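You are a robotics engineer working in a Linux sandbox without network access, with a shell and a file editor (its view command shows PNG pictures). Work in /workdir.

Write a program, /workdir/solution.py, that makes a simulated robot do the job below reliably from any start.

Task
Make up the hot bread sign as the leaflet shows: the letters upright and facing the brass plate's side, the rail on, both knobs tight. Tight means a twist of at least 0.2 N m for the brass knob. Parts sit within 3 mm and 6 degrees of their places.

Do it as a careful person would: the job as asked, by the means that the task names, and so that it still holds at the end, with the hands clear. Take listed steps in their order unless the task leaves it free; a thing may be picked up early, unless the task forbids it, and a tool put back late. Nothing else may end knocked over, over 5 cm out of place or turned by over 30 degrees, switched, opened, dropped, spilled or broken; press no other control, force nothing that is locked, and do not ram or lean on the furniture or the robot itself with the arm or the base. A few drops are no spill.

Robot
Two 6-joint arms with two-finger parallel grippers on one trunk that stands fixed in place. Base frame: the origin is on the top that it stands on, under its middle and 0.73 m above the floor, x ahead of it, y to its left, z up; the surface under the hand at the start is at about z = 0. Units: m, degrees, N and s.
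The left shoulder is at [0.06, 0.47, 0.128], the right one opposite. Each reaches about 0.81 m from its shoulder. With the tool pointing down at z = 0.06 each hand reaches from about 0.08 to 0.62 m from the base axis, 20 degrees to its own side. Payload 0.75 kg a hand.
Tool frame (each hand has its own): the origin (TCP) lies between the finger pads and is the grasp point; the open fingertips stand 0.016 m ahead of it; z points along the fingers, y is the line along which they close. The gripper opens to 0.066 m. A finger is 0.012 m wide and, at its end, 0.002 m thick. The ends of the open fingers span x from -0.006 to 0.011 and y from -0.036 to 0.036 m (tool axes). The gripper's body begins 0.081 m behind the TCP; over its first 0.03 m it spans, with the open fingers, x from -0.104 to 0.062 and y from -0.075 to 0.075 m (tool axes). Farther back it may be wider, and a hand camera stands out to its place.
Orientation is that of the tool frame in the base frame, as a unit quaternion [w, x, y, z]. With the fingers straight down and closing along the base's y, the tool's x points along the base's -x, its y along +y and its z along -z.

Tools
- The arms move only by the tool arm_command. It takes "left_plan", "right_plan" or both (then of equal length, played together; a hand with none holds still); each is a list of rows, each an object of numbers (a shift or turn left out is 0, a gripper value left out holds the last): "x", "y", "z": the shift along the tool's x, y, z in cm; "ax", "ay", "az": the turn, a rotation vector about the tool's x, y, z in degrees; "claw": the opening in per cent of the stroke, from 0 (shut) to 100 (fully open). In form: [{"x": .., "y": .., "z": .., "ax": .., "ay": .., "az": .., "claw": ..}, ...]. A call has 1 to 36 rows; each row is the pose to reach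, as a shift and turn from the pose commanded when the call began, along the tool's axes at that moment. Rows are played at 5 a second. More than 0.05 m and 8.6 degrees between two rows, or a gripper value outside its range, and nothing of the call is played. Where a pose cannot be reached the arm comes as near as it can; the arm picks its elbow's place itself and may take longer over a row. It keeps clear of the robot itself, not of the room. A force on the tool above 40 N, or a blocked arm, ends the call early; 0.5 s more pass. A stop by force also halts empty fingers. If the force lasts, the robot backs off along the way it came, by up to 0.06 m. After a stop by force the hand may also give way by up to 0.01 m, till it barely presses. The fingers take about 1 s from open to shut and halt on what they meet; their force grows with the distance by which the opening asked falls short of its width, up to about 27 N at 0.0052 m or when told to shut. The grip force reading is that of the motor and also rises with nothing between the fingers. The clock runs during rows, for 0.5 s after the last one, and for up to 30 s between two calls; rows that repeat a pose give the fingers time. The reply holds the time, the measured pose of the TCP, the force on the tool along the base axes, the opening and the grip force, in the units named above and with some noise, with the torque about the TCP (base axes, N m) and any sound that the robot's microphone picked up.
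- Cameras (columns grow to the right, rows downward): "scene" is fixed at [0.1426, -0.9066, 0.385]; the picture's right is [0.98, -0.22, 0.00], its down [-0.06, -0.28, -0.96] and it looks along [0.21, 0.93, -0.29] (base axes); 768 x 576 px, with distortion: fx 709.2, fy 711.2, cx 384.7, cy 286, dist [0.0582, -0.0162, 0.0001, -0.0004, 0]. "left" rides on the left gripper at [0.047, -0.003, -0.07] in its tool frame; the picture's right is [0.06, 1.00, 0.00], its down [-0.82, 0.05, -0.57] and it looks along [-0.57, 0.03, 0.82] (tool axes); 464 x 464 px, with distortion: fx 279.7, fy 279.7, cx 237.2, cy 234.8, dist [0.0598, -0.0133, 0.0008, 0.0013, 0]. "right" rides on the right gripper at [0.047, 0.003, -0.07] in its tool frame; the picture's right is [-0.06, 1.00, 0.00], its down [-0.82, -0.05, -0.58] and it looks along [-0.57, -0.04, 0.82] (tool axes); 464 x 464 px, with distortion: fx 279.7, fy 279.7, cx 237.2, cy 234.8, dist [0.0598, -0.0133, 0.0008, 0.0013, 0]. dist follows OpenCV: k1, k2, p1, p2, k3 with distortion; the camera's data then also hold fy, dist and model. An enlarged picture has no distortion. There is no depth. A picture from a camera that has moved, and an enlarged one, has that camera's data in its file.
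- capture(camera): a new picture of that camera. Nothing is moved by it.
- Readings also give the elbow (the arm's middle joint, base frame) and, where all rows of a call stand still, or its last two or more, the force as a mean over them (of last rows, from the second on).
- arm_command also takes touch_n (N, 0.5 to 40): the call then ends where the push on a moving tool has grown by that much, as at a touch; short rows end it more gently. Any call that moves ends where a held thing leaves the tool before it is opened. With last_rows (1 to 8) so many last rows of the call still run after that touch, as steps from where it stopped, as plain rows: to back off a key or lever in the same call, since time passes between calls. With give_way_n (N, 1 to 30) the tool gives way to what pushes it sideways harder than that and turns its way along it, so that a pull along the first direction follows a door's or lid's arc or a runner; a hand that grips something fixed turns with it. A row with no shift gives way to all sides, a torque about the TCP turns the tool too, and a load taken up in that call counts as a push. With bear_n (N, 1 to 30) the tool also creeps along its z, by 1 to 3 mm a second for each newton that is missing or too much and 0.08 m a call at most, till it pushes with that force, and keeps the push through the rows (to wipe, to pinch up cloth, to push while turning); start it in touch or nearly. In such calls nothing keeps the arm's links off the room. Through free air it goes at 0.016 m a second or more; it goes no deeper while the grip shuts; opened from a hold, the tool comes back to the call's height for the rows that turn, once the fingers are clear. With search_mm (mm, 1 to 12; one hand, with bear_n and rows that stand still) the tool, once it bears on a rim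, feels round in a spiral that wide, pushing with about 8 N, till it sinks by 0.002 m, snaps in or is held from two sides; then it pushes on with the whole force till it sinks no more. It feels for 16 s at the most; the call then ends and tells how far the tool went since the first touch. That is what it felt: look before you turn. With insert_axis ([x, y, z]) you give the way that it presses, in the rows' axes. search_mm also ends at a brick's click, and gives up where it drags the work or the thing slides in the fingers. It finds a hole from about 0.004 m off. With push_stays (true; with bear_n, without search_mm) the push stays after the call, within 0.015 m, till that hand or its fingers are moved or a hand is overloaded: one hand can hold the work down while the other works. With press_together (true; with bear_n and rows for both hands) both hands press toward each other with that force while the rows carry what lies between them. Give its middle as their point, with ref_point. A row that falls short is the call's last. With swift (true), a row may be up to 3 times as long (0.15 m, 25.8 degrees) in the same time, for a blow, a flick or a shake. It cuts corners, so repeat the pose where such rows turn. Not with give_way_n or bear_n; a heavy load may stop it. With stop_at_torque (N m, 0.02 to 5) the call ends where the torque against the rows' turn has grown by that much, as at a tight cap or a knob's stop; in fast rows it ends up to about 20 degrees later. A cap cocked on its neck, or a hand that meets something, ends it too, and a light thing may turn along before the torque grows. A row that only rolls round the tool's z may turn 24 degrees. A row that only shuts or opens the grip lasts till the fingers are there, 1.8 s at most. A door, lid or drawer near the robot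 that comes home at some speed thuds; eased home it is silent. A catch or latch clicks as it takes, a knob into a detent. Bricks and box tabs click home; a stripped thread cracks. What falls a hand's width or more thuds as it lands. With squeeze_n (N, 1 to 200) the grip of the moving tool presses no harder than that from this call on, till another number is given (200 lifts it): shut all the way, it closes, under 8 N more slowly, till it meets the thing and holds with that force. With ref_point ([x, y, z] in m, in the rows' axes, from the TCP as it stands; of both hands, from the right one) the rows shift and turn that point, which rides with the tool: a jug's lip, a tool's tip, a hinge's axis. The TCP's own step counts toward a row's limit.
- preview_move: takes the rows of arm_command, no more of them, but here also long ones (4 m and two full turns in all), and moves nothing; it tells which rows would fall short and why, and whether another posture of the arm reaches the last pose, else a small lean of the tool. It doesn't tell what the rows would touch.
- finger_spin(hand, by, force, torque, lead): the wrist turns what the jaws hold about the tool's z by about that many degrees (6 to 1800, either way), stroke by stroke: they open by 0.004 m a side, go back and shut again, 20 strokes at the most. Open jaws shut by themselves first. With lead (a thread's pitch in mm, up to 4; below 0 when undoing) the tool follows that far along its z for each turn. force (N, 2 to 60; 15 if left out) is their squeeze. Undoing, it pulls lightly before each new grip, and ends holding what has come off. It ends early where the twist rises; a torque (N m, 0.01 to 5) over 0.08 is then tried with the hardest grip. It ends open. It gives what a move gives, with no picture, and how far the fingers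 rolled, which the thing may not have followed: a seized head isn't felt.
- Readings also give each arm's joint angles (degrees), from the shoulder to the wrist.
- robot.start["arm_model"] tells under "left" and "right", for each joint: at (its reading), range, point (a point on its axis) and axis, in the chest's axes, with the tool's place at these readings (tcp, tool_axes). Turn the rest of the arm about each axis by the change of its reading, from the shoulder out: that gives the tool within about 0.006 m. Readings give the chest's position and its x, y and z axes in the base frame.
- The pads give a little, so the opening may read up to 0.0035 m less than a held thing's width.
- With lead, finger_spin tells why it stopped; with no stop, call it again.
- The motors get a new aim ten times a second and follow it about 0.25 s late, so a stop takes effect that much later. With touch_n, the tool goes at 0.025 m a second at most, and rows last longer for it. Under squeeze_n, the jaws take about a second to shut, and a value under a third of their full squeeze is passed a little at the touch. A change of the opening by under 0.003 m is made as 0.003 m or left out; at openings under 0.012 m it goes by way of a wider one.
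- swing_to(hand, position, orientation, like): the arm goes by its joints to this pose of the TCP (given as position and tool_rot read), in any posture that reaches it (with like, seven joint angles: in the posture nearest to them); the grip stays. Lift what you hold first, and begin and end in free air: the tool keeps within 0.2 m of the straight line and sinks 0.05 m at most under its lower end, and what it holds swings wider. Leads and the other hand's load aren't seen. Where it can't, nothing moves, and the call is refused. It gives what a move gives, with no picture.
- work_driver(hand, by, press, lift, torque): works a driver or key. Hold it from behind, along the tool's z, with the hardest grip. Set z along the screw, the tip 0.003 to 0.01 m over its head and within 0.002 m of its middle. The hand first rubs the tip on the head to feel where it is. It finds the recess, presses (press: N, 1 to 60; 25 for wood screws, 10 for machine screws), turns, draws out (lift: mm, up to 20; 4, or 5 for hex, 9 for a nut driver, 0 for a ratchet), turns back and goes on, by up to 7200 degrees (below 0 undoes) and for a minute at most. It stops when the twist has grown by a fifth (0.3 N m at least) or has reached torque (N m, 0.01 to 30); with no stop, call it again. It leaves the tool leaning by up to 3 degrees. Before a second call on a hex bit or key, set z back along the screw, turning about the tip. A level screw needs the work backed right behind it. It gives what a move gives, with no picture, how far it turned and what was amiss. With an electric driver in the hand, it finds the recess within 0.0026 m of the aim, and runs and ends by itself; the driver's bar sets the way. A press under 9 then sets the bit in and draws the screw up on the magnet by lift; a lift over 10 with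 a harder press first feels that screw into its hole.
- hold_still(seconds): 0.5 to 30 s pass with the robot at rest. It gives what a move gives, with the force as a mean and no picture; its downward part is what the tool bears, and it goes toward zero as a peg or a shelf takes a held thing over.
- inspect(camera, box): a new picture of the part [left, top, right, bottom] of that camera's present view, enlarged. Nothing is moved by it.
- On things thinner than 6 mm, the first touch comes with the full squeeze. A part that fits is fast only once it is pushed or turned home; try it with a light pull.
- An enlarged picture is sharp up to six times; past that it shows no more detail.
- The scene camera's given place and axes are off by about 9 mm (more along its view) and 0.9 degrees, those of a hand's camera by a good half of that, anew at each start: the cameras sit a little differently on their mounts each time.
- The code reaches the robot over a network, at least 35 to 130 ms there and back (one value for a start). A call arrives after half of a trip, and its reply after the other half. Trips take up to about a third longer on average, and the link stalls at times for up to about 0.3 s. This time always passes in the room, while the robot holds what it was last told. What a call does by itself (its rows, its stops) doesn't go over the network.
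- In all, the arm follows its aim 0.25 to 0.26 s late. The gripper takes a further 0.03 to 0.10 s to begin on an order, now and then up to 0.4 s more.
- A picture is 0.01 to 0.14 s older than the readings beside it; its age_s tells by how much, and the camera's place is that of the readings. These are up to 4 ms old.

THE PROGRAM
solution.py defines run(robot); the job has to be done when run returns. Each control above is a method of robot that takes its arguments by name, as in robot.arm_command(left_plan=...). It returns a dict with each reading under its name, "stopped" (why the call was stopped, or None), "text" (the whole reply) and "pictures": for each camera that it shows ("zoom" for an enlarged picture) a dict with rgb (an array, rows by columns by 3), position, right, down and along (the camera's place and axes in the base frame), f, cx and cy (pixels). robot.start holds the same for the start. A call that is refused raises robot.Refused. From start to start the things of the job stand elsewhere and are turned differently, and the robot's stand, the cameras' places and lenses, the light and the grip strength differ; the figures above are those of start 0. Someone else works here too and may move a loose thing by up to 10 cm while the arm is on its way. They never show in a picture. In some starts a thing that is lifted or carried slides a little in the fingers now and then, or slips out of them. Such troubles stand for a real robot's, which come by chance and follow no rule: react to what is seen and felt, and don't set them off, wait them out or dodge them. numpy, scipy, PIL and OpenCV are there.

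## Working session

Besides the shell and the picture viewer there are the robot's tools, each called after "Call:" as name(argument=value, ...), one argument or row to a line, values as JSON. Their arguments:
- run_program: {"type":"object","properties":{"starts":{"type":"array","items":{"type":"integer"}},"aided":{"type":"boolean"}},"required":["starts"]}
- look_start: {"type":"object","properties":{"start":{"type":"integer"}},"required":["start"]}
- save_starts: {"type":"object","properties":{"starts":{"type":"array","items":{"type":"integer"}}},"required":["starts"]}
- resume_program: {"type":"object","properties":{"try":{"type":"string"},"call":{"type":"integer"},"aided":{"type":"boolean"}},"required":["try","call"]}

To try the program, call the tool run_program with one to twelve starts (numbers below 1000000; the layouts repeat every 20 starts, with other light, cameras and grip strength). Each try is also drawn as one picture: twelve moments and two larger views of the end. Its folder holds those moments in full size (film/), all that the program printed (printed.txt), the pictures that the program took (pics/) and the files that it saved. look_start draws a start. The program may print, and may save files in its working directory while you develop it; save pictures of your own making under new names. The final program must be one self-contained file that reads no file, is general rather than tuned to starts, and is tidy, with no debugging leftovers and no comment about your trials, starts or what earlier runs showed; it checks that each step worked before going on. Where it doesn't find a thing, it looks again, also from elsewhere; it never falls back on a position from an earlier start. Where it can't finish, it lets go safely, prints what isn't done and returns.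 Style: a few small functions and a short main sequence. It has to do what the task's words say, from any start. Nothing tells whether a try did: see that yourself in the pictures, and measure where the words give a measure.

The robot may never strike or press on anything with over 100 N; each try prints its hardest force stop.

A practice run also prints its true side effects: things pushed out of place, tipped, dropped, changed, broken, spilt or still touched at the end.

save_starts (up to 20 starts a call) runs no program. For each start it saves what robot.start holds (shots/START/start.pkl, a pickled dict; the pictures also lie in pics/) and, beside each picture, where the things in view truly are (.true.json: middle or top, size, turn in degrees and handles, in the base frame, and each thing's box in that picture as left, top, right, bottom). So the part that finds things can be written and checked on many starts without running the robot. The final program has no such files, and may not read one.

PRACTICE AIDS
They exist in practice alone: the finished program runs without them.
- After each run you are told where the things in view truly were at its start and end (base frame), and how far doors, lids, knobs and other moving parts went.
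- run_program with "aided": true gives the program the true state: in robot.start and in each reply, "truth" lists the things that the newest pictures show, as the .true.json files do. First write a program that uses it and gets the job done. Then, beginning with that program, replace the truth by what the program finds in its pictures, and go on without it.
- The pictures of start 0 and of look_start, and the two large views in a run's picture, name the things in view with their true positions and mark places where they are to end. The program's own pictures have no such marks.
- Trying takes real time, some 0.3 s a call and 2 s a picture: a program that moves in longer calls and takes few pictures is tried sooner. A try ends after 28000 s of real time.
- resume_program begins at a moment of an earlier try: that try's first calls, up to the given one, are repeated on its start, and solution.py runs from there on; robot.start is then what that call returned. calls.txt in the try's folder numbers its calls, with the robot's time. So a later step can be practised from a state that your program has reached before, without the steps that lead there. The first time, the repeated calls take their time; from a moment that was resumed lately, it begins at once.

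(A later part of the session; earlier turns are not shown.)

```bash
cd /workdir && cat src/p4_world.py src/p5_plan.py
```

```text
# ---------------------------------------------------------------- the things on the table

ANY_YAW = range(0, 360, 30)


def holds_of(grips):
    """One-handed holds. A hold gives, for each hand, the tool's pose in the part's frame."""
    return [{side: grip} for grip in grips for side in SIDE]


def rail_grips(xs, rolls=(0, 90, 180, 270), ends=(0, 180)):
    """Grips from these sides of the rail, straight or tilted, with the lowest corner of the fingertips at x."""
    return [turn(z=end) @ shift(z=8) @ turn(x=roll) @ downward(x, 0, -5.5, 0, tilt) @ shift(-9, 0, -16)
            for x, roll, end, tilt in product(xs, rolls, ends, (0, 30))]


def pinches(z, sides, yaws, beyond):
    """Grips from these sides of a small part, with the fingertips so many mm beyond the point z on its axis."""
    return [shift(z=z) @ side @ downward(0, 0, -beyond, yaw) @ shift(-3.7, 0, -16) for side in sides for yaw in yaws]


class Thing:
    """Something on the table (no holder), in another thing or in a hand.

    It is sought as a patch (length, width and height above the table) of its tint (hue, the hue's spread,
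    saturation). Its rests are the poses in which it may lie there, leaning by so many degrees. Its flips look the
    same but for a mark on one face; marked() rates a picture of that face, above 1 where the mark is there.
    A small part that has gone astray may also lie in one of its tumbles, askew or on top of something.
    """
    name, shape, lean, flips, tumbles = "robot", FIXTURES, 0.05, [], []
    least_share, oriented, astray = 0.65, True, False

    def __init__(self):
        self.holder, self.place, self.last_pose, self.failed_holds = None, Unknown(None), None, []

    def pose(self):
        return self.holder.pose() @ self.place.value if self.holder else self.place.value

    def centre(self):
        return apply(self.pose(), self.shape.middle)

    def root(self):
        return self.holder if isinstance(self.holder, Thing) else self

    def known(self):
        return self.root().place.value is not None

    def stances(self, place):
        return [place @ rest for rest in self.rests + (self.tumbles if self.astray else [])]

    def slack(self, mm, degrees):
        """The covariance of its pose where it lies on the table, shifted and turned by about so much."""
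        return spread((mm, mm, 0.2 + rad(self.lean) * self.shape.size[0] / 4 / MM), (self.lean, self.lean, degrees))


class Base(Thing):
    name, shape, tint, patch = "base", BASE, (30, 12, 0.32), (424, 80, 22)
    rests = flips = [turn(), turn(z=180)]
    face, face_size, oriented = shift(0, -38, 14.5), (170, 26), False

    def stances(self, place):
        """Once its front is known, it may be pushed about but is not turned round."""
        return [T for T in super().stances(place) if not self.oriented or T[:3, 0] @ self.last_pose[:3, 0] > 0]

    def marked(self, rgb):
        red, green, blue = np.log(rgb + 6).T
        yellow = 2 * green - red - blue
        return (np.median(yellow[70:-70, 14:-14]) - np.median(yellow[np.r_[:20, -20:0], 14:-14])) / 0.15


class Rack(Thing):
    name, shape, tint, patch = "letter rack", RACK, (54, 8, 0.39), (150, 122, 22)
    rests, least_share = RACK.lying(*(turn(z=yaw) for yaw in range(0, 360, 90))), 0.76


class Rest(Thing):
    name, shape, tint, patch = "rail rest", REST, (54, 8, 0.39), (260, 72, 6)
    rests = REST.lying(turn())


class Leaflet(Thing):
    name, shape, tint, patch = "leaflet", LEAFLET, (42, 20, 0.17), (290, 40, 141)
    rests, lean, least_share = [turn(z=yaw) @ shift(-50, -80) for yaw in (0, 180)], 1, 0.52


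class Part(Thing):
    """A thing that goes into one of its seats in the base.

    From its hover above the seat's mouth it is aimed to within its aim; it is in once it has sunk by its depth,
    less its leeway (all in mm). A touch on the way may shift it in the fingers by its looseness.
    """
    lift, hover, aim, looseness = shift(z=60), 25, 0.6, None
    seats, handovers, dragging_holds = [], [], []

    def righting_holds(self):
        return holds_of(first for first, _ in self.handovers)


class Tile(Part):
    name, shape, tint, patch = "tile", TILE, (72, 22, 0.09), (58, 32, 8)
    rests, lean, least_share = TILE.lying(turn()), 2, 0.86
    tumbles = TILE.lying(*(turn(z=yaw) @ side for yaw in range(0, 180, 45)
                           for side in (turn(), turn(x=90), turn(y=90))))
    # Off the middle, a fingertip cannot wedge between the strokes of the raised letter.
    seating_holds = holds_of(downward(0, 0, 50.5, yaw, tilt) @ shift(x) for yaw in (0, 180)
                             for tilt, x in ((0, 1.3), (12, -5), (22, -3)))
    holds = seating_holds + holds_of(downward(0, 0, z, yaw + flip, tilt) @ shift(-3) for flip in (0, 180)
                                     for z, yaw, tilt in ((48, 0, -22), (58, 90, 0)))
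    handovers = list(product(pinches(22, [turn(x=90), turn(x=-90)], (90, 270), 2)
                             + pinches(18, [turn(y=90), turn(y=-90), turn(y=180)], (0, 180), 2),
                             [downward(0, 0, 50.5, yaw) @ shift(1.3) for yaw in (0, 180)]))
    hover, aim, depth, leeway = 55, 0.45, BASE_TOP - SLOT_FLOOR, 5
    looseness = spread((0.3, 0.2, 0.5), (0.7, 1, 0.3))
    flips = [over @ turn(z=yaw) for over in (turn(), shift(z=58) @ turn(x=180)) for yaw in (0, 180)]
    face, face_size, letter = shift(0, -4, 32), (32, 44), None

    def marked(self, rgb):
        return letter_likeness(rgb, self.letter) / 0.7


class Rail(Part):
    name, shape, tint, patch = "rail", RAIL, (34, 12, 0.36), (416, 28, 20)
    rests = RAIL.lying(turn(), turn(x=90)) + [shift(z=REST_TOP)]
    seating_holds = [{side: turn(z=yaw + 90 * SIDE[side]) @ downward(-x, 0, 18.5, 0) for side, x in zip(SIDE, xs)}
                     for yaw in (90, 270) for xs in product((152, 176, 194), repeat=2)]
    holds = seating_holds + holds_of(rail_grips([-4], [0]))
    dragging_holds = holds_of(rail_grips([-190, -140, 140, 190]))
    handovers = [(grip, turn(z=end) @ downward(18, 0, 18.5, yaw)) for end, yaw in product((0, 180), repeat=2)
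                 for grip in rail_grips([-24], (90, 180, 270), [end])]
    lift, depth, leeway = shift(-40, 0, 120), POST_TIP - POST_SHOULDER, 2.5
    seats = [shift(z=POST_SHOULDER + 0.5) @ turn(z=yaw) for yaw in (0, 180)]
    flips, face, face_size, oriented = [turn(), shift(z=16) @ turn(x=180)], turn(x=90), (100, 30), False

    def marked(self, rgb):
        profile = np.log(rgb + 6).mean((1, 2))
        return np.abs(profile[4:] + profile[:-4] - 2 * profile[2:-2])[13:-13].max() / 0.25


class Knob(Part):
    name, shape, tint, patch = "knob", KNOB, (74, 7, 0.6), (24, 24, 14)
    rests, least_share = KNOB.lying(turn()), 0.72
    tumbles = KNOB.lying(*(turn(z=yaw) @ turn(x=roll) for roll, step in ((75, 45), (155, 90)) for yaw in range(0, 360, step)))
    seating_holds = holds_of(downward(0, 0, 18, yaw) @ shift(x=-3) for yaw in ANY_YAW)
    turning_holds = holds_of(downward(0, 0, 19.5, yaw) for yaw in ANY_YAW)
    holds = seating_holds + holds_of(downward(0, 0, 14, yaw, tilt) @ shift(z=-7)
                                     for tilt, step in ((25, 30), (-20, 15), (-36, 10)) for yaw in range(0, 360, step))
    handovers = list(product(pinches(14, [turn(x=roll) for roll in (-90, -150, 180)], (90, 270), 5),
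                             pinches(14, [turn()], (0, 180), 5)))
    depth, leeway, looseness = 5.5, 2, spread((0.3, 0.2, 0.5), (0.7, 3, 0.3))


PUSHED, SLIPPED = spread((8, 8, 0), (0, 0, 3)), spread((3, 0.7, 5), (2, 9, 2))
ASKEW = spread((0, 0, 15), 15)


class World:
    """What is known about the things, and the looking that keeps it true."""

    def __init__(self, robot):
        self.belief = Belief()
        self.rig = Rig(robot, self.belief)
        self.base, self.rail, self.rest, self.leaflet = Base(), Rail(), Rest(), Leaflet()
        self.racks, self.knobs, self.tiles = [Rack(), Rack()], [Knob(), Knob()], [Tile() for _ in range(12)]
        self.things = [Thing(), self.base, self.rail, self.rest, self.leaflet, *self.racks, *self.knobs, *self.tiles]
        self.put(self.things[0], None, np.eye(4))
        for tile, (rack, seat) in zip(self.tiles, product(self.racks, RACK_SEATS)):
            self.put(tile, rack, shift(*seat))

    def poses(self, but=None):
        return {thing: thing.pose() for thing in self.things if thing.known() and thing is not but}

    def hidden(self, point, eye, but=None):
        return any(thing.shape.hides(apply(inv(T), [point]), apply(inv(T), eye)) for thing, T in self.poses(but).items())

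    def put(self, thing, holder, place, cov=None):
        """Notes a thing's place; without cov it counts as exact."""
        self.belief.fix(thing.place)
        thing.holder, thing.place = holder, Unknown(place)
        if cov is not None:
            self.doubt(thing, cov)

    def lose(self, thing):
        thing.last_pose, thing.astray = thing.pose(), bool(thing.tumbles)
        thing.oriented &= thing is self.base or not thing.flips
        self.put(thing, None, None)

    def doubt(self, thing, cov):
        """Allows for a move along the holder's axes; in a hand, turns are about the grasp point."""
        place = thing.place.value
        frame = inv(place) if isinstance(thing.holder, Arm) else pose(thing.shape.middle, place[:3, :3].T)
        self.belief.loosen(thing.place, carried(frame, cov))

    def look(self, arm, box=None):
        """A new picture, or an enlarged part of one; its camera() gives the best guess of where it was taken."""
        if box:
            view = View(self.rig.robot.inspect(camera=arm.side, box=box)["pictures"]["zoom"])
        else:
            view = View(self.rig.robot.capture(camera=arm.side)["pictures"][arm.side])
        if arm.lens is None:
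            arm.lens = inv(forward(arm.side, arm.q)) @ view.reading
        q = arm.q = inverse(arm.side, view.reading @ inv(arm.lens))
        view.arm, view.camera = arm, lambda: arm.pose(q) @ arm.lens @ arm.mount.value
        if not arm.knows_fingers:
            fit, accept = self.measure(view, lambda: inv(arm.lens @ arm.mount.value), lambda T: finger_edges(arm.width))
            if fit.share > 0.7:
                accept()
                arm.knows_fingers = True
        if arm.load:
            arm.load.holder, arm.load.place = arm, arm.grip
        for hand in self.rig.arms:
            palm = [] if hand is arm else [np.multiply(corners, MM) for corners in PALM_PARTS]
            offers_part = hand.load and apply(inv(hand.pose()), view.camera()[:3, 3])[2] > 0.06
            for corners in [] if offers_part else [finger_corners(hand.width, s) for s in (-1, 1)] + palm:
                view.blank(view.clear, inv(view.camera()) @ hand.pose(), corners)
        return view

    def outline(self, thing, T):
        """The edge samples that a camera sees of a thing and of what sits snugly in it, in the thing's frame."""
        eye, out = inv(T)[:3, 3], []
        frames = {other: inv(thing.pose()) @ P for other, P in self.poses().items()}
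        for part in [thing] + [tile for tile in self.tiles if tile.holder is thing]:
            E = part.shape.edges.copy()
            E[:, :15] = (E[:, :15].reshape(-1, 3) @ frames[part][:3, :3].T).reshape(-1, 15)
            E[:, POINT] += frames[part][:3, 3]
            a, b = (((eye - E[:, POINT]) * E[:, face]).sum(1) > 0 for face in (FACE_A, FACE_B))
            out.append(E[a != b])
        E = np.vstack(out)
        for other, frame in frames.items():
            E = E[~other.shape.hides(apply(inv(frame), E[:, POINT]), apply(inv(frame), eye))]
        return E

    def measure(self, view, model, outline, scatter=None):
        """Fits the pose that model() foretells. Gives the fit and a function that takes it into the belief."""
        J, prior = self.belief.slope(model), model()
        cov = J @ self.belief.cov @ J.T + 1e-12 * np.eye(6)
        scatter = cov if scatter is None else carried(prior, scatter)
        fit = view.search(outline, prior, cov, scatter)
        return fit, lambda trust=1: self.belief.correct(model, J, twist(fit.x) @ prior, trust * fit.information)

    def fit(self, view, thing, scatter=None):
        return self.measure(view, lambda: inv(view.camera()) @ thing.pose(), lambda T: self.outline(thing, T), scatter)

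    def sees(self, view, thing):
        """Fits a thing in a fresh picture. Where it fits clearly better some way off, it has moved."""
        least = min(0.5, thing.least_share - 0.15)
        fit, accept = self.fit(view, thing)
        if fit.count and fit.share < 0.85:
            undo = self.belief.checkpoint()
            self.doubt(thing.root(), SLIPPED if isinstance(thing.holder, Arm) else PUSHED)
            wide, accept_wide = self.fit(view, thing)
            if merit(wide) > max(merit(fit), least) + 0.08 and evidence(wide) > evidence(fit) + 5:
                fit, accept = wide, accept_wide
            else:
                undo()
        if merit(fit) >= least:
            accept()
        return merit(fit) >= least


# ---------------------------------------------------------------- planning

LIMITS = rad([(-115, -85, -88, -150, -95, -165), (115, 66, 80, 150, 120, 165)])


def excess(value, easy, most):
    """A cost that is nil up to the easy value, one at the most that will do and endless beyond."""
    part = np.maximum((value - easy) / (most - easy), 0)
    return np.where(part > 1, np.inf, part**2)


def span(part, grip):
    """The part's width between the fingers."""
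    return round(float(part.shape.size[np.abs(grip[:3, 1]).argmax()]), 3)


def opening_for(part, grip):
    return min(span(part, grip) + 0.018, 0.038)


def clearance(shape, T, obstacles):
    gaps = [0.05]
    for other, place in obstacles.items():
        D = inv(place) @ T
        if norm(apply(D, shape.middle) - other.shape.middle) < (norm(shape.size) + norm(other.shape.size)) / 2:
            gaps += [other.shape.gaps(apply(D, shape.points)).min(), shape.gaps(apply(inv(D), other.shape.points)).min()]
    return min(gaps)


def strain(side, T, obstacles, opening=STROKE, lift=np.eye(4)):
    """How awkward a tool pose is; endless where it is out of reach or too near something."""
    cost = excess(max(norm(wrist(side, T)), norm(wrist(side, lift @ T))), 0.51, 0.572)
    cost += excess(apply(T, PALM)[:, 2].min(), 0.03, 0.008) + 6 * (1 + T[2, 2])
    if cost < np.inf:
        cost += excess(inverse(side, T), 0.6 * LIMITS, LIMITS).sum()
    if cost < np.inf:
        cost += excess(clearance(hand_shape(opening), T, obstacles), 0.02, 0.0015)
    return float(cost)


def effort(part, hold, T, obstacles):
    """The strain of holding a part at T."""
    return sum(strain(side, T @ grip, obstacles, opening_for(part, grip), part.lift) for side, grip in hold.items())


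def picking_effort(world, part, hold, obstacles):
    """The effort of a hold where the part lies. Holds that have failed, or that leave the fingers little play, count more."""
    cost = effort(part, hold, part.pose(), obstacles) + sum(hold is failed for failed in part.failed_holds)
    cost += 3 * any(span(part, grip) > 0.03 for grip in hold.values())
    for arm in world.rig.arms:
        near = cost < np.inf and arm.side in hold and norm(part.centre() - shoulder(arm.side)) < 0.26
        if near and not world.rig.clears_body(arm, part.pose() @ hold[arm.side]):
            return np.inf
    return cost


def free_spots(part, obstacles, rests):
    """Poses on the table between the arms in which the part may be put down, each with a cost."""
    spots = []
    places = np.array(list(product(range(90, 440, 15), range(-150, 151, 15), [0]))) * MM
    far = np.max([norm(places - shoulder(side), axis=1) for side in SIDE], axis=0)
    for yaw, rest in product(ANY_YAW, rests):
        T = turn(z=yaw) @ rest
        points = places[:, None] + apply(T, part.shape.points[::3])
        room = np.min([other.shape.gaps(apply(inv(P), points)).min(1) for other, P in obstacles.items()], axis=0)
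        costs = excess(room, 0.04, 0.008) + 2 * far
        for _ in range(6):
            k = costs.argmin()
            spots.append((costs[k], pose(places[k]) @ T))
            costs[norm(places - places[k], axis=1) < 0.04] = np.inf
    return spots


def cheapest(options, extra):
    """Of options that begin with a cost, the best one once extra(option) is added to that; None if none will do."""
    best, least = None, np.inf
    for option in sorted(options, key=lambda option: option[0]):
        cost = option[0] + extra(option) if option[0] < least else np.inf
        if cost < least:
            best, least = (cost, *option[1:]), cost
    return best


def ways_to(part, holds, goals, obstacles):
    """For each hold that gets the part to one of the goals: the cost, the hold and the best goal."""
    found = [(hold, cheapest(goals, lambda goal: effort(part, hold, goal[1], obstacles))) for hold in holds]
    return [(goal[0], hold, goal[1]) for hold, goal in found if goal]


def route(world, part):
    """How to hold the part and where to take it next: to one of its seats, or else to a stop on the way there."""
    obstacles = world.poses(but=part)
    ways = ways_to(part, part.seating_holds, [(0, world.base.pose() @ seat) for seat in part.seats], obstacles)
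    for stops in range(3):
        way = cheapest(ways, lambda way: picking_effort(world, part, way[1], obstacles))
        if way:
            return way[1], way[2], stops
        onward = [(cost, T, cheapest(ways, lambda way: effort(part, way[1], T, obstacles)))
                  for cost, T in free_spots(part, obstacles, part.rests[:1]) if cost < np.inf]
        ways = ways_to(part, part.holds, [(cost + way[0], T) for cost, T, way in onward if way], obstacles)
    return None


def meeting(world, part):
    """How one hand picks up a part that is not upright, how the other takes it over, and where."""
    obstacles, options = world.poses(but=part), []
    places = [shift(x, 0, 235) @ turn(x=roll) @ turn(z=yaw)
              for x, roll, yaw in product((250, 290), (-90, -45, 45, 90), range(0, 360, 90 if part.tumbles else 180))]
    for (first, second), (giver, taker) in product(part.handovers * int(part.pose()[2, 2] < 0.8), permutations(SIDE)):
        cost = picking_effort(world, part, {giver: first}, obstacles)
        options += [(cost, {giver: first}, {taker: second}, T) for T in places]
    best = cheapest(options, lambda option: effort(part, option[1] | option[2], option[3], obstacles))
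    return best and best[1:]


def slide(world, part):
    """How to hold a part that is hemmed in, and where to slide it along the table so that it can be lifted."""
    obstacles, start, goals = world.poses(but=part), part.pose(), []
    least = min(clearance(part.shape, start, obstacles), 0.008) - 0.002
    holds = part.holds + part.righting_holds()
    for along, across in product(range(-180, 181, 60), (-60, -15, 0, 15, 60)):
        T = pose(apply(turn(z=heading(start)), (along * MM, across * MM, 0))) @ start
        gaps = [clearance(part.shape, between(start, T, k / 6), obstacles) for k in range(1, 7)]
        if min(gaps) > least and part.centre()[2] < 0.02:
            goals.append((min(effort(part, hold, T, obstacles) for hold in holds) - 20 * np.mean(gaps), T))
    ways = ways_to(part, part.dragging_holds, goals, obstacles)
    best = cheapest(ways, lambda way: picking_effort(world, part, way[1], obstacles))
    return best and best[1:]


def way_out(world, part):
    """How to lift a knob out of a tight place, however it lies."""
    obstacles, centre = world.poses(but=part), inv(part.pose()) @ pose(part.centre())
    holds = holds_of(centre @ downward(0, 0, 0, yaw, tilt) @ shift(-3.7, 0, -9)
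                     for yaw, tilt in product(range(0, 360, 20), (0, -20, 20)) if isinstance(part, Knob))
    best = cheapest([(0, hold) for hold in holds], lambda option: picking_effort(world, part, option[1], obstacles))
    return best and best[1:]


# ---------------------------------------------------------------- getting about

def raised(arm, T):
    """The tip pose T, lifted as far as it takes to pass over everything and drawn in to stay within reach."""
    tool = T @ inv(arm.grip.value)
    tool[2, 3] = max(tool[2, 3], 0.15 if isinstance(arm.load, Knob) else 0.195)
    return forward(arm.side, inverse(arm.side, tool, 0.57)) @ arm.grip.value


def fly(rig, arm, T, **options):
    if arm.way(raised(arm, arm.tip())) > 0.02:
        rig.move([arm], raised(arm, arm.tip()), step=25)
    rig.sweep(arm, raised(arm, T), **options)


def park(rig, but=()):
    for arm in rig.arms:
        T = downward(260, 490 * SIDE[arm.side], 300, 0) @ arm.grip.value
        if arm not in but and arm.way(T) > 0.05:
            fly(rig, arm, T)


def gaze(world, point, yaws, arms=None, height=400, slants=range(6, 60, 10), off_axis=16, cost=lambda eye: 0):
    """Takes a picture of a point, looking toward one of the yaws at one of the slants; None if no hand can."""
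    obstacles, options = {thing: T for thing, T in world.poses().items() if not isinstance(thing.holder, Arm)}, []
    for arm, yaw, slant in product(arms or world.rig.arms, yaws, slants):
        eye = pose((*point[:2], height * MM)) @ turn(z=yaw) @ shift(x=(point[2] / MM - height) * np.tan(rad(slant)))
        T = eye @ downward(0, 0, 0, 0, slant - off_axis) @ shift(-47, 0, 70)
        options.append((cost(eye[:3, 3]) + arm.way(T @ arm.grip.value), arm, T))
    best = cheapest(options, lambda option: strain(option[1].side, option[2], obstacles))
    if best is None:
        return None
    _, arm, T = best
    park(world.rig, but=[arm])
    fly(world.rig, arm, T @ arm.grip.value, opening=None if arm.load else STROKE)
    return world.look(arm)
```

```bash
cd /workdir && cat src/p6_find.py; cat src/dev.py src/log.py src/e17.py
```

```text
# ---------------------------------------------------------------- finding things

CELL = 4
TABLE = np.stack(np.meshgrid(np.arange(-100, 760, CELL), np.arange(-900, 900, CELL), 0, indexing="ij"), -1)[:, :, 0] * MM
LOOKOUTS = [(260, 60, 0), (260, 400, 0), (480, 380, 0), (480, 80, -15), (60, 230, -75), (330, 60, -90),
            (380, 520, -75), (450, 250, -75), (200, 330, 60), (150, 0, -30), (430, 700, 30), (150, 720, 70)]


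def patch_filter(length, width, yaw):
    """Weights that reward a patch of this size and fine its colour round about."""
    reach = int(np.hypot(length, width) / 2 / CELL) + 6
    x, y = np.mgrid[-reach:reach + 1, -reach:reach + 1] * CELL
    c, s = np.cos(rad(yaw)), np.sin(rad(yaw))
    outside = np.maximum(np.abs(c * x + s * y) - length / 2, np.abs(c * y - s * x) - width / 2)
    inner, ring = outside < 0, (outside > 6) & (outside < 18)
    return (inner / inner.sum() - 0.7 * ring / ring.sum()).astype(np.float32)


def sightings(world, view, thing):
    """The few places where a picture most clearly shows a patch of the thing's size and tint."""
    (length, width, height), (hue, hue_spread, saturation) = thing.patch, thing.tint
    hues, saturations = view.tints()
    likeness = np.exp(-0.5 * ((hues - hue) / hue_spread) ** 2 - 2 * np.log(saturations / saturation) ** 2)
    into_camera = inv(view.camera())
    for other, T in world.poses().items():
        if isinstance(other, (type(thing), Leaflet)) or other is world.base and not thing.astray:
            view.blank(likeness, into_camera @ T, other.shape.points)
    pixels = view.project(into_camera @ shift(z=height), TABLE.reshape(-1, 3)).reshape(*TABLE.shape[:2], 2)
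    top = cv2.remap((likeness - 0.15) * view.clear, pixels.astype(np.float32), None, cv2.INTER_LINEAR)
    yaws = np.linspace(0, 180, length // 7, endpoint=False)
    scores = np.array([cv2.filter2D(top, -1, patch_filter(length, width, yaw), borderType=cv2.BORDER_CONSTANT)
                       for yaw in yaws])
    best, side = scores.max(0), length // CELL // 2 * 2 + 1
    peaks = np.argwhere((best > 0.2) & (best == cv2.dilate(best, np.ones((min(side, 21),) * 2))))
    return [pose(TABLE[i, j]) @ turn(z=yaws[scores[:, i, j].argmax()])
            for i, j in sorted(peaks, key=lambda peak: -best[tuple(peak)])[:3]]


def lay(world, thing, T, views):
    """Puts a thing near T and fits it in each picture in turn: twice and warily, where it may lie anyhow."""
    world.put(thing, None, T, thing.slack(30, 10) + ASKEW * thing.astray)
    fits, scatter = [], spread((max(5, 30 * thing.shape.size[0]), 5, 5 if thing.astray else 0.01), (0.01, 0.01, 4))
    for view in views * (1 + thing.astray):
        fit, accept = world.fit(view, thing, None if fits else scatter)
        accept(0.02 if thing.astray else 1)
        fits.append(fit)
    return fits[-len(views):]


def recognise(world, thing, stances, views, allowance=0.0):
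    """Tries each way in which the thing may lie. The best one is kept if two or more pictures bear it out."""
    undo, others, trials = world.belief.checkpoint(), world.poses(), []
    for T in stances:
        fits = lay(world, thing, T, views)
        shares = [fit.share * (fit.count > 30) + allowance for fit in fits]
        whole = max(v.shows(v.project(inv(v.camera()) @ thing.pose(), thing.shape.points)).mean() for v in views) > 0.7
        good = min(shares) > thing.least_share - 0.1 and (len(views) == 1 or whole and max(shares) > thing.least_share)
        free = thing.astray or clearance(thing.shape, thing.pose(), others) > -0.006
        trials.append((sum(evidence(fit, 0.5) for fit in fits), good and free, T))
        undo()
        world.put(thing, None, None)
    _, good, T = max(trials, key=lambda trial: trial[0])
    if good and len(views) > 1:
        lay(world, thing, T, views)
    return good


def apart(eye, views):
    return sum(excess(norm(eye - view.camera()[:3, 3]), 0.18, 0.12) for view in views)


def spot(world, view, thing):
    """Seeks a thing in a picture. It counts as found once a second one, best taken from broadside, agrees."""

    def cost(eye):
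        return apart(eye, [view]) + 10 * thing.shape.size[0] * abs(apply(inv(place), eye)[0])

    def lies_at(places, *views):
        return any(recognise(world, thing, thing.stances(T), views) for T in places)

    for place in sightings(world, view, thing) + [thing.last_pose] * thing.astray:
        if lies_at([place], view):
            second = gaze(world, apply(place, (0, 0, thing.patch[2] * MM)), ANY_YAW, cost=cost)
            if second and (lies_at([place], view, second) or lies_at(sightings(world, second, thing), second, view)):
                return


def find(world, things):
    """Looks over the table from one lookout after another until all of the things are found."""
    lookouts = [(thing.last_pose[:3, 3] * (1, 1, 0), ANY_YAW, None) for thing in things
                if not thing.known() and thing.last_pose is not None]
    for batch, arm in product((LOOKOUTS[:4], LOOKOUTS[4:]), world.rig.arms):
        s = SIDE[arm.side]
        lookouts += [((x * MM, s * y * MM, 0), [s * yaw + d for d in (-20, 0, 20)], [arm]) for x, y, yaw in batch]
    for lookout in lookouts:
        missing = [thing for thing in things if not thing.known()]
        view = gaze(world, *lookout) if missing else None
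        for thing in missing if view else ():
            spot(world, view, thing)


def calibrate(world, arm):
    """Looks at the base from three sides, which shows up the errors of the arm's readings."""
    s, seen = SIDE[arm.side], 0
    for offset, yaw, height in ((0.05, 0, 340), (0.1, -90, 280), (0.12, -165, 280)):
        view = gaze(world, world.base.centre() + (0, s * offset, 0), [s * yaw + d for d in (-15, 0, 15)], [arm], height)
        seen += bool(view and world.sees(view, world.base))
    if not seen:
        raise Trouble(f"the {arm.side} camera does not see the base")


def enlarged(world, view, point, width):
    """A new picture of so many mm round a point in the view."""
    into_camera, most = inv(view.camera()), min(view.clear.shape)
    half = min(most, width * MM * view.focal[0] / apply(into_camera, point)[2]) / 2
    centre = view.project(into_camera, [point])[0].clip(half, most - half)
    return world.look(view.arm, [int(value) for value in (*centre - half, *centre + half)])


def examine(world, part):
    """Looks closely from three sides at how a small part has come to lie."""
    centre, views = part.centre(), []
    for yaw in (-60, 60, 180):
        view = gaze(world, centre, range(yaw, yaw + 90, 30), height=280, slants=(20, 30, 40), off_axis=28,
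                    cost=lambda eye: 5 * world.hidden(centre, eye, but=part))
        if view:
            world.sees(view, world.base)
            views.append(enlarged(world, view, centre, 170))
    long_axis = part.pose()[:3, 0 if abs(part.pose()[2, 2]) > 0.9 else 2]
    world.lose(part)
    stances = [pose((0, 0, max(0, centre[2] - apply(T, part.shape.middle)[2]))) @ T
               for T in part.stances(pose((*centre[:2], 0), (0, 0, np.arctan2(long_axis[1], long_axis[0]))))]
    if len(views) < 2 or not recognise(world, part, stances, views, allowance=0.08):
        raise Trouble(f"cannot tell how the {part.name} lies")
    part.astray = False


def close_up(world, thing, face, width):
    """An enlarged picture of a face, which looks toward its -y; None if it cannot be seen."""
    normal, middle = -face[:3, 1], apply(face, (0, -0.002, 0))

    def cost(eye):
        facing = normal @ (eye - middle) / norm(eye - middle)
        return np.inf if world.hidden(middle, eye) else 2 * excess(facing, 0.75, 0.35)

    yaws = [heading(face) + side + d for side in (90, 270) for d in (-40, -20, 0, 20, 40)]
    view = gaze(world, middle, yaws, height=280, slants=(30, 38, 46), off_axis=33, cost=cost)
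    return enlarged(world, view, middle, 1.2 * width) if view and world.sees(view, thing) else None


def squared_up(view, face, size):
    """A face as if seen from the front, at two pixels a mm."""
    z, x = np.mgrid[size[1]:-size[1]:-1, -size[0]:size[0]] * 0.5 * MM
    pixels = view.project(inv(view.camera()) @ face, np.c_[x.ravel(), np.zeros(x.size), z.ravel()])
    return view.colours(pixels.reshape(*x.shape, 2))


def orient(world, thing):
    """Settles which way round a thing lies. Where no face in sight has the mark, a hidden one has."""
    ratings = []
    for flip in thing.flips:
        view = close_up(world, thing, thing.pose() @ flip @ thing.face, thing.face_size[0])
        ratings.append(thing.marked(squared_up(view, thing.pose() @ flip @ thing.face, thing.face_size)) if view else 1)
    if max(ratings) < 1:
        raise Trouble(f"cannot tell which way round the {thing.name} lies")
    world.put(thing, None, thing.pose() @ thing.flips[np.argmax(ratings)], thing.slack(1, 0.3))
    thing.oriented = ratings.count(max(ratings)) == 1


def locate(world, things):
    """Finds those of the things whose places are not known, and which way round they lie."""
    find(world, things)
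    for thing in things:
        if not thing.known():
            raise Trouble(f"the {thing.name} is nowhere to be seen")
        if thing.astray:
            examine(world, thing)
        if not thing.oriented:
            orient(world, thing)


def letter_likeness(rgb, letter):
    """How well a picture of a tile's face agrees with a letter, up to 1."""
    ink = np.zeros((320, 224), np.uint8)
    cv2.polylines(ink, [np.reshape(line, (-1, 2)) * (8, -8) + (112, 188) for line in STROKES[letter]], False, 255, 34)
    grey = cv2.GaussianBlur(rgb.mean(2), (0, 0), 0.8) + 1
    dark = 1 - grey / cv2.morphologyEx(grey, cv2.MORPH_CLOSE, np.ones((21, 21)))
    ink = cv2.resize(ink, None, fx=0.25, fy=0.25, interpolation=cv2.INTER_AREA)
    return cv2.matchTemplate(dark, ink.astype(np.float32), cv2.TM_CCOEFF_NORMED).max()


def read_letter(view, tile):
    rgb = squared_up(view, tile.pose() @ tile.face, tile.face_size)
    likeness, letter = max((letter_likeness(rgb, letter), letter) for letter in STROKES)
    return letter if likeness > 0.75 else None


def read_rack(world, rack):
    """Reads the tiles in a rack, from other sides too where one is unclear."""
    for aside in (0, 25, -25):
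        unread = [tile for tile in world.tiles if tile.holder is rack and not tile.letter]
        view = close_up(world, rack, rack.pose() @ shift(z=52) @ turn(z=aside), 150) if unread else None
        for tile in unread if view else ():
            tile.letter = read_letter(view, tile)


# DEV ----------------------------------------------------------------
import os, sys, warnings; warnings.filterwarnings("ignore", "Gimbal")
np.set_printoptions(precision=2, suppress=True, linewidth=200)
DEV = dict(robot=None, k=0, out='.', f=None, fits=[], reply=None)
def say(*a):
    if DEV['f'] is None: DEV['f'] = open(DEV['out'] + '/dev.txt', 'w')
    print(DEV['robot'].n, ' '.join(' '.join(map(str, a)).split()).replace('[ ', '['), file=DEV['f'], flush=True)
def fmt(T): return f"{(T[:3, 3] * 1000).round(1)} {Rotation.from_matrix(T[:3, :3]).as_euler('xyz', True).round(1)}"
def force(arm): return DEV['reply'][arm.side + '_force']
def overlay(view, T, E, k=2):
    if not hasattr(view, 'img'):
        view.img = cv2.resize((255 * (view.rgb[:, :, ::-1] / 255).clip(0, 1) ** 0.7).astype(np.uint8), None, fx=k, fy=k, interpolation=cv2.INTER_CUBIC)
        cs = cv2.findContours(cv2.resize(view.clear, None, fx=k, fy=k), cv2.RETR_LIST, cv2.CHAIN_APPROX_SIMPLE)[0]
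        cv2.drawContours(view.img, cs, -1, (255, 128, 0), 1)
    px = view.project(T, E[:, :3]); ok = view.shows(px)
    if ok.sum() > 1:
        h, n, w = view.match(T, E[ok], 2); good = (w > .3) & (norm(h - px[ok], axis=1) < 1.2)
        for (u, v), g in zip((px[ok] + 0.5) * k - 0.5, good): cv2.circle(view.img, (int(round(u)), int(round(v))), 1, (0, 255, 0) if g else (0, 0, 255), -1)
    cv2.imwrite(f"{DEV['out']}/f{getattr(view, 'n', DEV['robot'].n):03d}.jpg", view.img, [1, 80])
_measure = World.measure
def measure(self, view, model, outline, scatter=None):
    t = _time.time(); prior = model(); fit, accept = _measure(self, view, model, outline, scatter)
    DEV['fits'].append(f"{fit.share:.2f}/{fit.count}")
    def acc(*a):
        if DEV.get('quiet'): return accept(*a)
        DEV['fits'].append('d' + fmt(inv(prior) @ twist(fit.x) @ prior)); accept(); overlay(view, model(), outline(model()))
    return fit, acc
World.measure = measure
_sees = World.sees
def sees(self, view, thing, *a, **k):
    DEV['fits'] = []; r = _sees(self, view, thing, *a, **k)
    if not r: T = inv(view.camera()) @ thing.pose(); overlay(view, T, self.outline(thing, T))
    say(view.arm.side[0], 'sees' if r else 'MISSES', thing.name, *DEV['fits'], '->', fmt(thing.place.value))
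    return r
World.sees = sees
_call = Rig.call
def call(self, control, **k):
    r = DEV['reply'] = _call(self, control, **k)
    extra = {a: b for a, b in r.items() if not a.startswith(('left_', 'right_', 'chest', 'left joints', 'right joints')) and a not in ('t', 'text', 'pictures', 'truth', 'arm_model') and b is not None}
    if extra: say('REPLY', extra)
    return r
Rig.call = call
def _trouble(self, *a): Exception.__init__(self, *a); say('TROUBLE', *a)
Trouble.__init__ = _trouble
def calib(arm): say('calib', arm.side, deg(arm.offset.value), deg(arm.flex.value), fmt(arm.mount.value), 'play', fmt(arm.play.value))
_follow = Rig.follow
def follow(self, *a, **k):
    try: _follow(self, *a, **k)
    except Trouble as e:
        if not (hasattr(type(DEV['robot']), 'replay') and str(e).endswith('None')): raise
Rig.follow = follow
_squared = squared_up
def squared_up(view, face, size):
    im = _squared(view, face, size); DEV['k'] += 1
    cv2.imwrite(f"{DEV['out']}/p{DEV['robot'].n:03d}_{DEV['k']:02d}_{size[0]}.png", im[..., ::-1].astype(np.uint8)); return im
_lay = lay
def lay(*a):
    f = _lay(*a); DEV.setdefault('laid', []).append((sum((x.share - .5) * x.count for x in f), [f'{x.share:.2f}/{x.count}' for x in f])); return f
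_recognise = recognise
def recognise(world, thing, place, views, **k):
    DEV['laid'] = []; DEV['quiet'] = True; r = _recognise(world, thing, place, views, **k); DEV['quiet'] = False
    if r and len(views) > 1:
        for v in views: T = inv(v.camera()) @ thing.pose(); overlay(v, T, world.outline(thing, T))
    say('recognise', thing.name, len(views), r, *max(DEV['laid'])[1], fmt(thing.pose() if thing.known() else place[0])); return r
_look = World.look
def look(self, *a):
    v = _look(self, *a); v.n = DEV['robot'].n; return v
World.look = look
_route = route
def route(world, part):
    t = _time.process_time(); r = _route(world, part)
    if r: say('ROUTE', part.name, getattr(part, 'letter', ''), 'from', fmt(part.pose()), 'stops', r[2], 'to', fmt(r[1]), {k: fmt(g) for k, g in r[0].items()}, round(_time.process_time() - t, 1))
    return r
_meeting = meeting
def meeting(world, part):
    t = _time.process_time(); r = _meeting(world, part)
    if r: say('MEET', part.name, fmt(part.pose()), {k: (fmt(g), deg(inverse(k, r[2] @ g)).round()) for k, g in (r[0] | r[1]).items()}, fmt(r[2]), round(_time.process_time() - t, 1))
    return r
_slide = slide
def slide(world, part):
    r = _slide(world, part)
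    if r: say('SLIDE', part.name, fmt(part.pose()), {k: fmt(g) for k, g in r[0].items()}, fmt(r[1]))
    return r
_way_out = way_out
def way_out(world, part):
    r = _way_out(world, part)
    if r: say('PLUCK', part.name, fmt(part.pose()), {k: fmt(part.pose() @ g) for k, g in r[0].items()})
    return r
_stroke = stroke
def stroke(rig, arm):
    DEV['tw'] = []; r = _stroke(rig, arm); say('twists', any(t > TIGHT for t in r), DEV.pop('tw'), arm.width); return r
_move = Rig.move
def move(self, arms, T, step=20, **k):
    _move(self, arms, T, step, **k)
    if 'push' in k: say('PUSH', [(arm.miss(T), force(arm)) for arm in arms])
Rig.move = move
_settle = Rig.settle
def settle(self, arms, T, within, **k):
    n = DEV['robot'].n; _settle(self, arms, T, within, **k); say('settle', DEV['robot'].n - n, [arm.miss(T) for arm in arms])
Rig.settle = settle
_roll = Rig.roll
def roll(self, arm, d):
    _roll(self, arm, d); DEV.setdefault('tw', []).append(round(arm.torque * 100))
Rig.roll = roll
_let_go = let_go
def let_go(world, arms, *a, **k):
    say('let go at', fmt(inv(world.base.pose()) @ arms[0].tip()) if world.base.known() else '', [(arm.width, force(arm)) for arm in arms], DEV.pop('tw', '')); _let_go(world, arms, *a, **k)
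_read_rack = read_rack
def read_rack(world, rack):
    _read_rack(world, rack); say('LETTERS', [t.letter for t in world.tiles if t.holder is rack])
    if rack is world.racks[1]:
        for t in world.things[1:9]: say('FOUND', t.name, fmt(t.pose()) if t.known() else None)
_run = run
def run(robot):
    DEV['robot'] = robot if hasattr(type(robot), 'replay') else Logged(robot)
    t = _time.time(); c = _time.process_time()
    try: _run(DEV['robot'])
    finally: say('END real', round(_time.time() - t), 'cpu', round(_time.process_time() - c))
import pickle, time as _time
class Logged:
    def __init__(s, robot):
        s.r = robot; s.start = robot.start; s.Refused = robot.Refused; s.n = 0
        s.f = open('log.pkl', 'wb'); s.put('start', {}, robot.start)
    def put(s, name, kw, r):
        q = dict(r); q['pictures'] = {c: {k: (v if k != 'rgb' else cv2.imencode('.png', v)[1]) for k, v in p.items()} for c, p in r.get('pictures', {}).items()}
        pickle.dump((s.n, name, kw, q), s.f); s.f.flush()
    def note(s, name, **kw):
        pickle.dump((s.n, name, kw, {}), s.f); s.f.flush()
    def __getattr__(s, name):
        def call(**kw):
            s.n += 1
            r = getattr(s.r, name)(**kw)
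            s.put(name, kw, r)
            return r
        return call


def run(robot):
    world = World(robot); rig = world.rig
    rng = np.random.default_rng(int(robot.start['pictures']['left']['rgb'].sum() % 100000))
    persist(world, survey)
    parts = world.knobs + [world.tiles[k] for k in rng.permutation(12)[:1]]
    for k, part in enumerate(parts):
        x = POST_X * np.sign(world.base.pose()[1, 0]) * (1 if part.centre()[1] > world.base.centre()[1] else -1)
        part.seats = [shift(SLOT_X[3 + k], 0, SLOT_FLOOR)] if part.name == 'tile' else [shift(x, 0, POST_TIP - part.depth) @ turn(z=yaw) for yaw in ANY_YAW]
        try:
            hold, goal, stops = route(world, part); start = part.pose()
            arms = take(world, part, hold)
            T = between(start, goal, rng.uniform(0, .7)); T[:3, :3] = start[:3, :3]
            if part.name == 'tile':
                obstacles = world.poses(but=part)
                T = cheapest(free_spots(part, obstacles, part.rests), lambda spot: effort(part, hold, spot[1], obstacles))[1]
                carry(rig, arms, shift(z=60) @ T); rig.move(arms, shift(z=25) @ T @ turn(x=rng.choice([-12, 12])))
            else: fly(rig, arms[0], T @ turn(x=10))
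            say('DROP', part.name, fmt(part.pose()))
            let_go(world, arms); world.lose(part); rig.back(arms, 50); rig.call(robot.hold_still, seconds=2)
            persist(world, install, part)
            print(part.name, 'recovered')
        except Trouble as e: print(part.name, 'FAILED', e); stand_down(world)
    stand_down(world)
ATTEMPTS = 3
```

```bash
cd /workdir && cat src/p7_job.py
```

```text
# ---------------------------------------------------------------- handling parts

GENTLY = dict(push=(0, 0, 0))


def watch(world, arm, thing):
    """Measures where a thing is now, and makes sure that it has not been moved."""
    before, view = apply(thing.pose(), thing.shape.points), world.look(arm)
    if not world.sees(view, thing) or norm(apply(thing.pose(), thing.shape.points) - before, axis=1).max() > 0.008:
        raise Trouble(f"the {thing.name} is no longer where it was")


def gripping(arm):
    return abs(arm.width - span(arm.load, inv(arm.grip.value))) < 0.003


def check_grip(arms):
    if not all(map(gripping, arms)):
        raise Trouble(f"the fingers do not hold the {arms[0].load.name}")


def reach(world, part, hold):
    """Brings the open fingers round a part, looking at it on the way."""
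    rig, landmark = world.rig, part.holder if isinstance(part.holder, Rack) else part
    arms = [arm for arm in rig.arms if arm.side in hold]
    park(rig, but=[arms[0], part.holder])
    for arm in arms:
        grip = hold[arm.side]
        arm.grip = Unknown(inv(grip))
        fly(rig, arm, part.pose() @ grip @ shift(z=-90) @ inv(grip), opening=opening_for(part, grip))
        watch(world, arm, landmark)
    rig.back(arms, 35, part.pose())
    for arm in arms:
        watch(world, arm, landmark)
    rig.settle(arms, part.pose(), (1, 1, 1.5))
    return arms


def shut(world, arms, part):
    """Shuts the fingers on a part, which centres it between them."""
    world.rig.stay(arms, opening=0)
    T = part.pose()
    world.belief.fix(part.place)
    for arm in arms:
        off = (inv(arm.pose()) @ T @ inv(arm.grip.value))[:3, 3]
        arm.load, arm.grip = part, Unknown(pose(off * (1, 0, 1)) @ arm.grip.value)
        part.holder, part.place = arm, arm.grip
        world.doubt(part, spread((1, 0.6, 1), (1, 1.5, 0.7)))
    check_grip(arms)


def let_go(world, arms):
    world.rig.stay(arms, opening=opening_for(arms[0].load, inv(arms[0].grip.value)))
    for arm in arms:
        world.belief.fix(arm.grip)
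        arm.load = None


def leave(world, arms, part):
    """Draws the open fingers back from a part and checks that it has stayed."""
    world.rig.back(arms, 40)
    for arm in arms:
        watch(world, arm, part)


def take(world, part, hold):
    """Grips a part, lifts it clear and measures how it sits in the fingers."""
    arms = reach(world, part, hold)
    part.last_pose = part.pose()
    shut(world, arms, part)
    if isinstance(part, Knob):  # which may lie right under an arm's shoulder
        world.rig.back(arms, 70, **GENTLY)
    else:
        world.rig.lift(arms, shift(z=25), 5, **GENTLY)
        world.rig.lift(arms, shift(z=-25) @ part.lift)
    check_grip(arms)
    for arm in arms:
        world.sees(world.look(arm), part)
    return arms


def carry(rig, arms, T):
    if len(arms) == 1:
        fly(rig, arms[0], T)
    rig.move(arms, T)
    check_grip(arms)


def set_down(world, arms, T):
    rig, part = world.rig, arms[0].load
    carry(rig, arms, part.lift @ T)
    for above in (part.lift, shift(z=15)):
        rig.settle(arms, above @ T, 4)
        for arm in arms:
            view = world.look(arm)
            world.sees(view, world.base)
            world.sees(view, part)
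    rig.settle(arms, shift(z=4) @ T, 1.5)
    rig.move(arms, shift(z=-2) @ T, 1.5, **GENTLY)
    let_go(world, arms)
    world.put(part, None, T, part.slack(2, 2))
    leave(world, arms, part)


def put_aside(world, arms):
    """Puts the part on a free spot, upright or else as it lay; the rail may also go on its rest."""
    part, hold = arms[0].load, {arm.side: inv(arm.grip.value) for arm in arms}
    obstacles = world.poses(but=part)
    as_it_lay = part.shape.lying(pose(r=part.last_pose[:3, :3])) * int(part.last_pose[2, 2] < 0.8)
    spots, next_holds = free_spots(part, obstacles, part.rests[:1] + as_it_lay), part.seating_holds + part.righting_holds()
    if part is world.rail and world.rest.known():
        spots += [(0, world.rest.pose() @ shift(z=REST_TOP) @ turn(z=yaw)) for yaw in (0, 180)]
    spot = cheapest(spots, lambda spot: effort(part, hold, spot[1], obstacles)
                    + min(effort(part, next_hold, spot[1], obstacles) for next_hold in next_holds))
    if spot is None:
        raise Trouble(f"there is no room to put the {part.name} down")
    set_down(world, arms, spot[1])


def pluck(world, part, hold):
    put_aside(world, take(world, part, hold))
    part.astray = True


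def drag(world, part, hold, T):
    arms = reach(world, part, hold)
    shut(world, arms, part)
    world.rig.move(arms, shift(z=1) @ T, 6, **GENTLY)
    let_go(world, arms)
    world.put(part, None, T, PUSHED)
    world.rig.back(arms, 60)
    world.sees(world.look(arms[0]), part)


def turn_upright(world, part, first, second, T):
    """One hand lifts a part that lies on its side or back. The other takes it over by its top and puts it down."""
    rig, keep_level = world.rig, part is world.rail
    giver = take(world, part, first)
    carry(rig, giver, rolled(T, part.last_pose) if keep_level else T)
    rig.move(giver, T)
    taker = reach(world, part, second)
    shut(world, taker, part)
    let_go(world, giver)
    rig.back(giver, 90)
    park(rig, but=taker)
    rig.move(taker, rolled(T, np.eye(4)) if keep_level else T)
    put_aside(world, taker)


# ---------------------------------------------------------------- making up the sign

NUDGES = [(s * x, s * y) for x, y in ((0, 0), (1.4, 0), (0, 1.2), (1.4, 1.2), (1.4, -1.2), (2.8, 0)) for s in (-1, 1)]
JOLTED, SEATED = spread((0.5, 0.5, 0), (0, 0, 0.2)), spread((0.3, 0.3, 0.7), 0.3)
TIGHT = 0.245  # N m, with the wrist's own friction


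def insert(world, arms, seat):
    """Lowers the part into its seat in the base. Where it lands on the rim, it is lifted and aimed anew."""
    rig, base, part = world.rig, world.base, arms[0].load

    def mouth(x, y, z):
        return base.pose() @ shift(x, y, z + part.depth) @ seat

    def sunk():
        return min(-arm.miss(mouth(0, 0, 0))[2] for arm in arms)

    def take_aim():
        check_grip(arms)
        world.doubt(base, JOLTED)
        for arm in arms:
            view = world.look(arm)
            world.sees(view, base)
            if part.looseness is not None:
                world.doubt(part, part.looseness)
                world.sees(view, part)

    carry(rig, arms, mouth(0, 0, part.hover))
    world.doubt(base, JOLTED)
    for arm in arms:
        watch(world, arm, base)
    take_aim()
    for nudge in NUDGES:
        rig.settle(arms, mouth(*nudge, 6), (1, 1, 2), tries=2)
        take_aim()
        rig.settle(arms, mouth(*nudge, 2), (part.aim, part.aim, 1.5))
        rig.move(arms, mouth(*nudge, -5.5), 1.5, **GENTLY)
        if sunk() > 3.5:
            rig.move(arms, mouth(*nudge, -part.depth - 2), 2.5, **GENTLY)
            if sunk() > part.depth - part.leeway:
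                return check_grip(arms)
        rig.lift(arms, shift(z=sunk() + 6), 4, **GENTLY)
    raise Trouble(f"the {part.name} does not go in")


def bring(world, part, hold, goal, stops):
    """Takes a part to a stop on the table, or into the base."""
    seat = inv(world.base.pose()) @ goal
    arms = take(world, part, hold)
    if stops:
        set_down(world, arms, goal)
        return
    insert(world, arms, seat)
    let_go(world, arms)
    world.put(part, world.base, seat, SEATED)
    world.doubt(world.base, JOLTED)
    leave(world, arms, part)


def advance(world, part):
    """Takes a part one step toward its seat: rights it, moves it on or frees it."""
    for planner, action in ((meeting, turn_upright), (route, bring), (slide, drag), (way_out, pluck)):
        if plan := planner(world, part):
            part.failed_holds.append(plan[0])
            action(world, part, *plan)
            part.failed_holds.pop()
            return
    raise Trouble(f"the {part.name} cannot be gripped where it lies")


def sits_in(world, part, seat):
    off = inv(world.base.pose() @ seat) @ part.pose()
    return norm(off[:2, 3]) < 3 * MM and -9 < off[2, 3] / MM < part.leeway and norm(rotvec(off)) < rad(20)


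def install(world, part):
    for _ in range(8):
        locate(world, [world.base, part.root()])
        for seat in part.seats:
            if sits_in(world, part, seat):
                sunk = min(0, (inv(world.base.pose() @ seat) @ part.pose())[2, 3])
                return world.put(part, world.base, seat @ pose((0, 0, sunk)))
        advance(world, part)
    raise Trouble(f"the {part.name} gets no nearer to its seat")


def stroke(rig, arm):
    """Turns the knob, pressing on it, as far as the wrist goes. Where the twist rises, gives three readings of it."""
    twists = []
    rig.stay([arm], opening=0)
    rig.stay([arm], push=(0, 0, -7))
    while arm.q[5] < rad(140) and len(twists) < 3 and arm.width > KNOB.size[0] - 0.0014:
        rig.roll(arm, 8 if twists else 22)
        if twists or arm.torque > 0.18:
            twists.append(arm.torque)
    return twists


def fasten(world, knob):
    """Sets a knob on its post and screws it down, gripping it anew for each stroke, until it is tight on the rail."""
    install(world, knob)
    rig, base, post, firm = world.rig, world.base, knob.place.value[:2, 3], 0
    hold = min(knob.turning_holds, key=lambda hold: effort(knob, hold, knob.pose(), world.poses(but=knob)))
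    world.doubt(knob, SEATED)
    [arm] = reach(world, knob, hold)
    for _ in range(16):
        if not firm or arm.q[5] > rad(60):
            rig.roll(arm, -158 - deg(arm.q[5]))
            rig.anchor([arm])
        place = inv(base.pose()) @ arm.tip()
        world.put(knob, base, pose((*post, knob.place.value[2, 3])) @ turn(z=heading(place)), SEATED)
        world.doubt(base, JOLTED)
        watch(world, arm, knob)
        rig.settle([arm], knob.pose(), (0.6, 0.6, 1.2), tries=4)
        height = arm.tip()[2, 3]
        twists = stroke(rig, arm)
        knob.place.value = shift(z=np.clip((arm.tip()[2, 3] - height) / MM, -0.85, 0)) @ knob.place.value
        rig.stay([arm], opening=opening_for(knob, hold[arm.side]))
        if knob.place.value[2, 3] < (RAIL_TOP + 2.5) * MM:
            firm += sum(twist > TIGHT for twist in twists)
        if firm >= 3:
            return leave(world, [arm], knob)
    raise Trouble("the knob does not come tight")


# ---------------------------------------------------------------- the job

ATTEMPTS = 8


def draw_back(world):
    """Gets the hands away from whatever they touch. A part that is no longer between the fingers is lost."""
    rig = world.rig
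    for arm in rig.arms:
        part = arm.load
        if part and not gripping(arm):
            let_go(world, [arm])
            if not any(other.load is part for other in rig.arms):
                world.lose(part)
        elif not part:
            rig.stay([arm], opening=min(arm.width + 0.01, STROKE))
    with suppress(Trouble):
        rig.back(rig.arms, 50)


def review(world, thing):
    """Seeks a thing anew, unless it is still seen to sit in another one."""
    holding = [arm for arm in world.rig.arms if arm.load is thing]
    if holding:
        put_aside(world, holding)
    views = (gaze(world, thing.centre(), range(yaw, yaw + 120, 30), height=300) for yaw in (-60, 60, 180))
    if thing.known() and not (thing.holder and any(view and world.sees(view, thing) for view in views)):
        world.lose(thing)
    locate(world, [thing.root()])


def persist(world, step, *parts):
    """Does a step. After a failure it frees the hands, looks at the things anew and tries again."""
    for attempt in range(ATTEMPTS):
        try:
            if attempt:
                draw_back(world)
                for thing in dict.fromkeys([*set(parts) & {world.rail}, world.base, *(p.root() for p in parts), *parts]):
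                    review(world, thing)
            return step(world, *parts)
        except Trouble as trouble:
            print("Setback:", trouble)
    raise Trouble("too many setbacks")


def survey(world):
    """Finds the things on the table and reads the letters."""
    locate(world, [world.base])
    for arm in world.rig.arms:
        calibrate(world, arm)
    find(world, [world.leaflet, world.rail, world.rest, *world.racks, *world.knobs])
    locate(world, [world.rail, *world.racks, *world.knobs])
    for rack in world.racks:
        read_rack(world, rack)
    if Counter(WORD) - Counter(tile.letter for tile in world.tiles):
        for rack in world.racks:
            world.lose(rack)
        raise Trouble("some letters were not found")


def set_letters(world):
    persist(world, survey)
    for letter, x in zip(WORD, SLOT_X):
        slot = apply(world.base.pose(), (x * MM, 0, 0))
        tile = min((tile for tile in world.tiles if tile.letter == letter and not tile.seats),
                   key=lambda tile: norm(tile.centre() - slot))
        tile.seats = [shift(x, 0, SLOT_FLOOR)]
        persist(world, install, tile)


def put_rail_on(world):
    persist(world, install, world.rail)


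def screw_knobs_on(world):
    posts = sorted((-POST_X, POST_X), key=lambda x: (world.base.pose() @ shift(x))[1, 3])
    for knob, x in zip(sorted(world.knobs, key=lambda knob: knob.centre()[1]), posts):
        knob.seats = [shift(x, 0, POST_TIP - knob.depth) @ turn(z=yaw) for yaw in ANY_YAW]
        persist(world, fasten, knob)


def stand_down(world):
    """Puts down whatever the hands still hold and takes them clear."""
    holding = [arm for arm in world.rig.arms if arm.load]
    with suppress(Trouble):
        if holding:
            put_aside(world, holding)
    with suppress(Trouble):
        draw_back(world)
        park(world.rig)


def run(robot):
    world = World(robot)
    to_do = {"the letters": set_letters, "the rail": put_rail_on, "the knobs": screw_knobs_on}
    try:
        for name, step in list(to_do.items()):
            step(world)
            del to_do[name]
    except Trouble as trouble:
        print(f"Not done: {', '.join(to_do)} ({trouble}).")
    stand_down(world)
```

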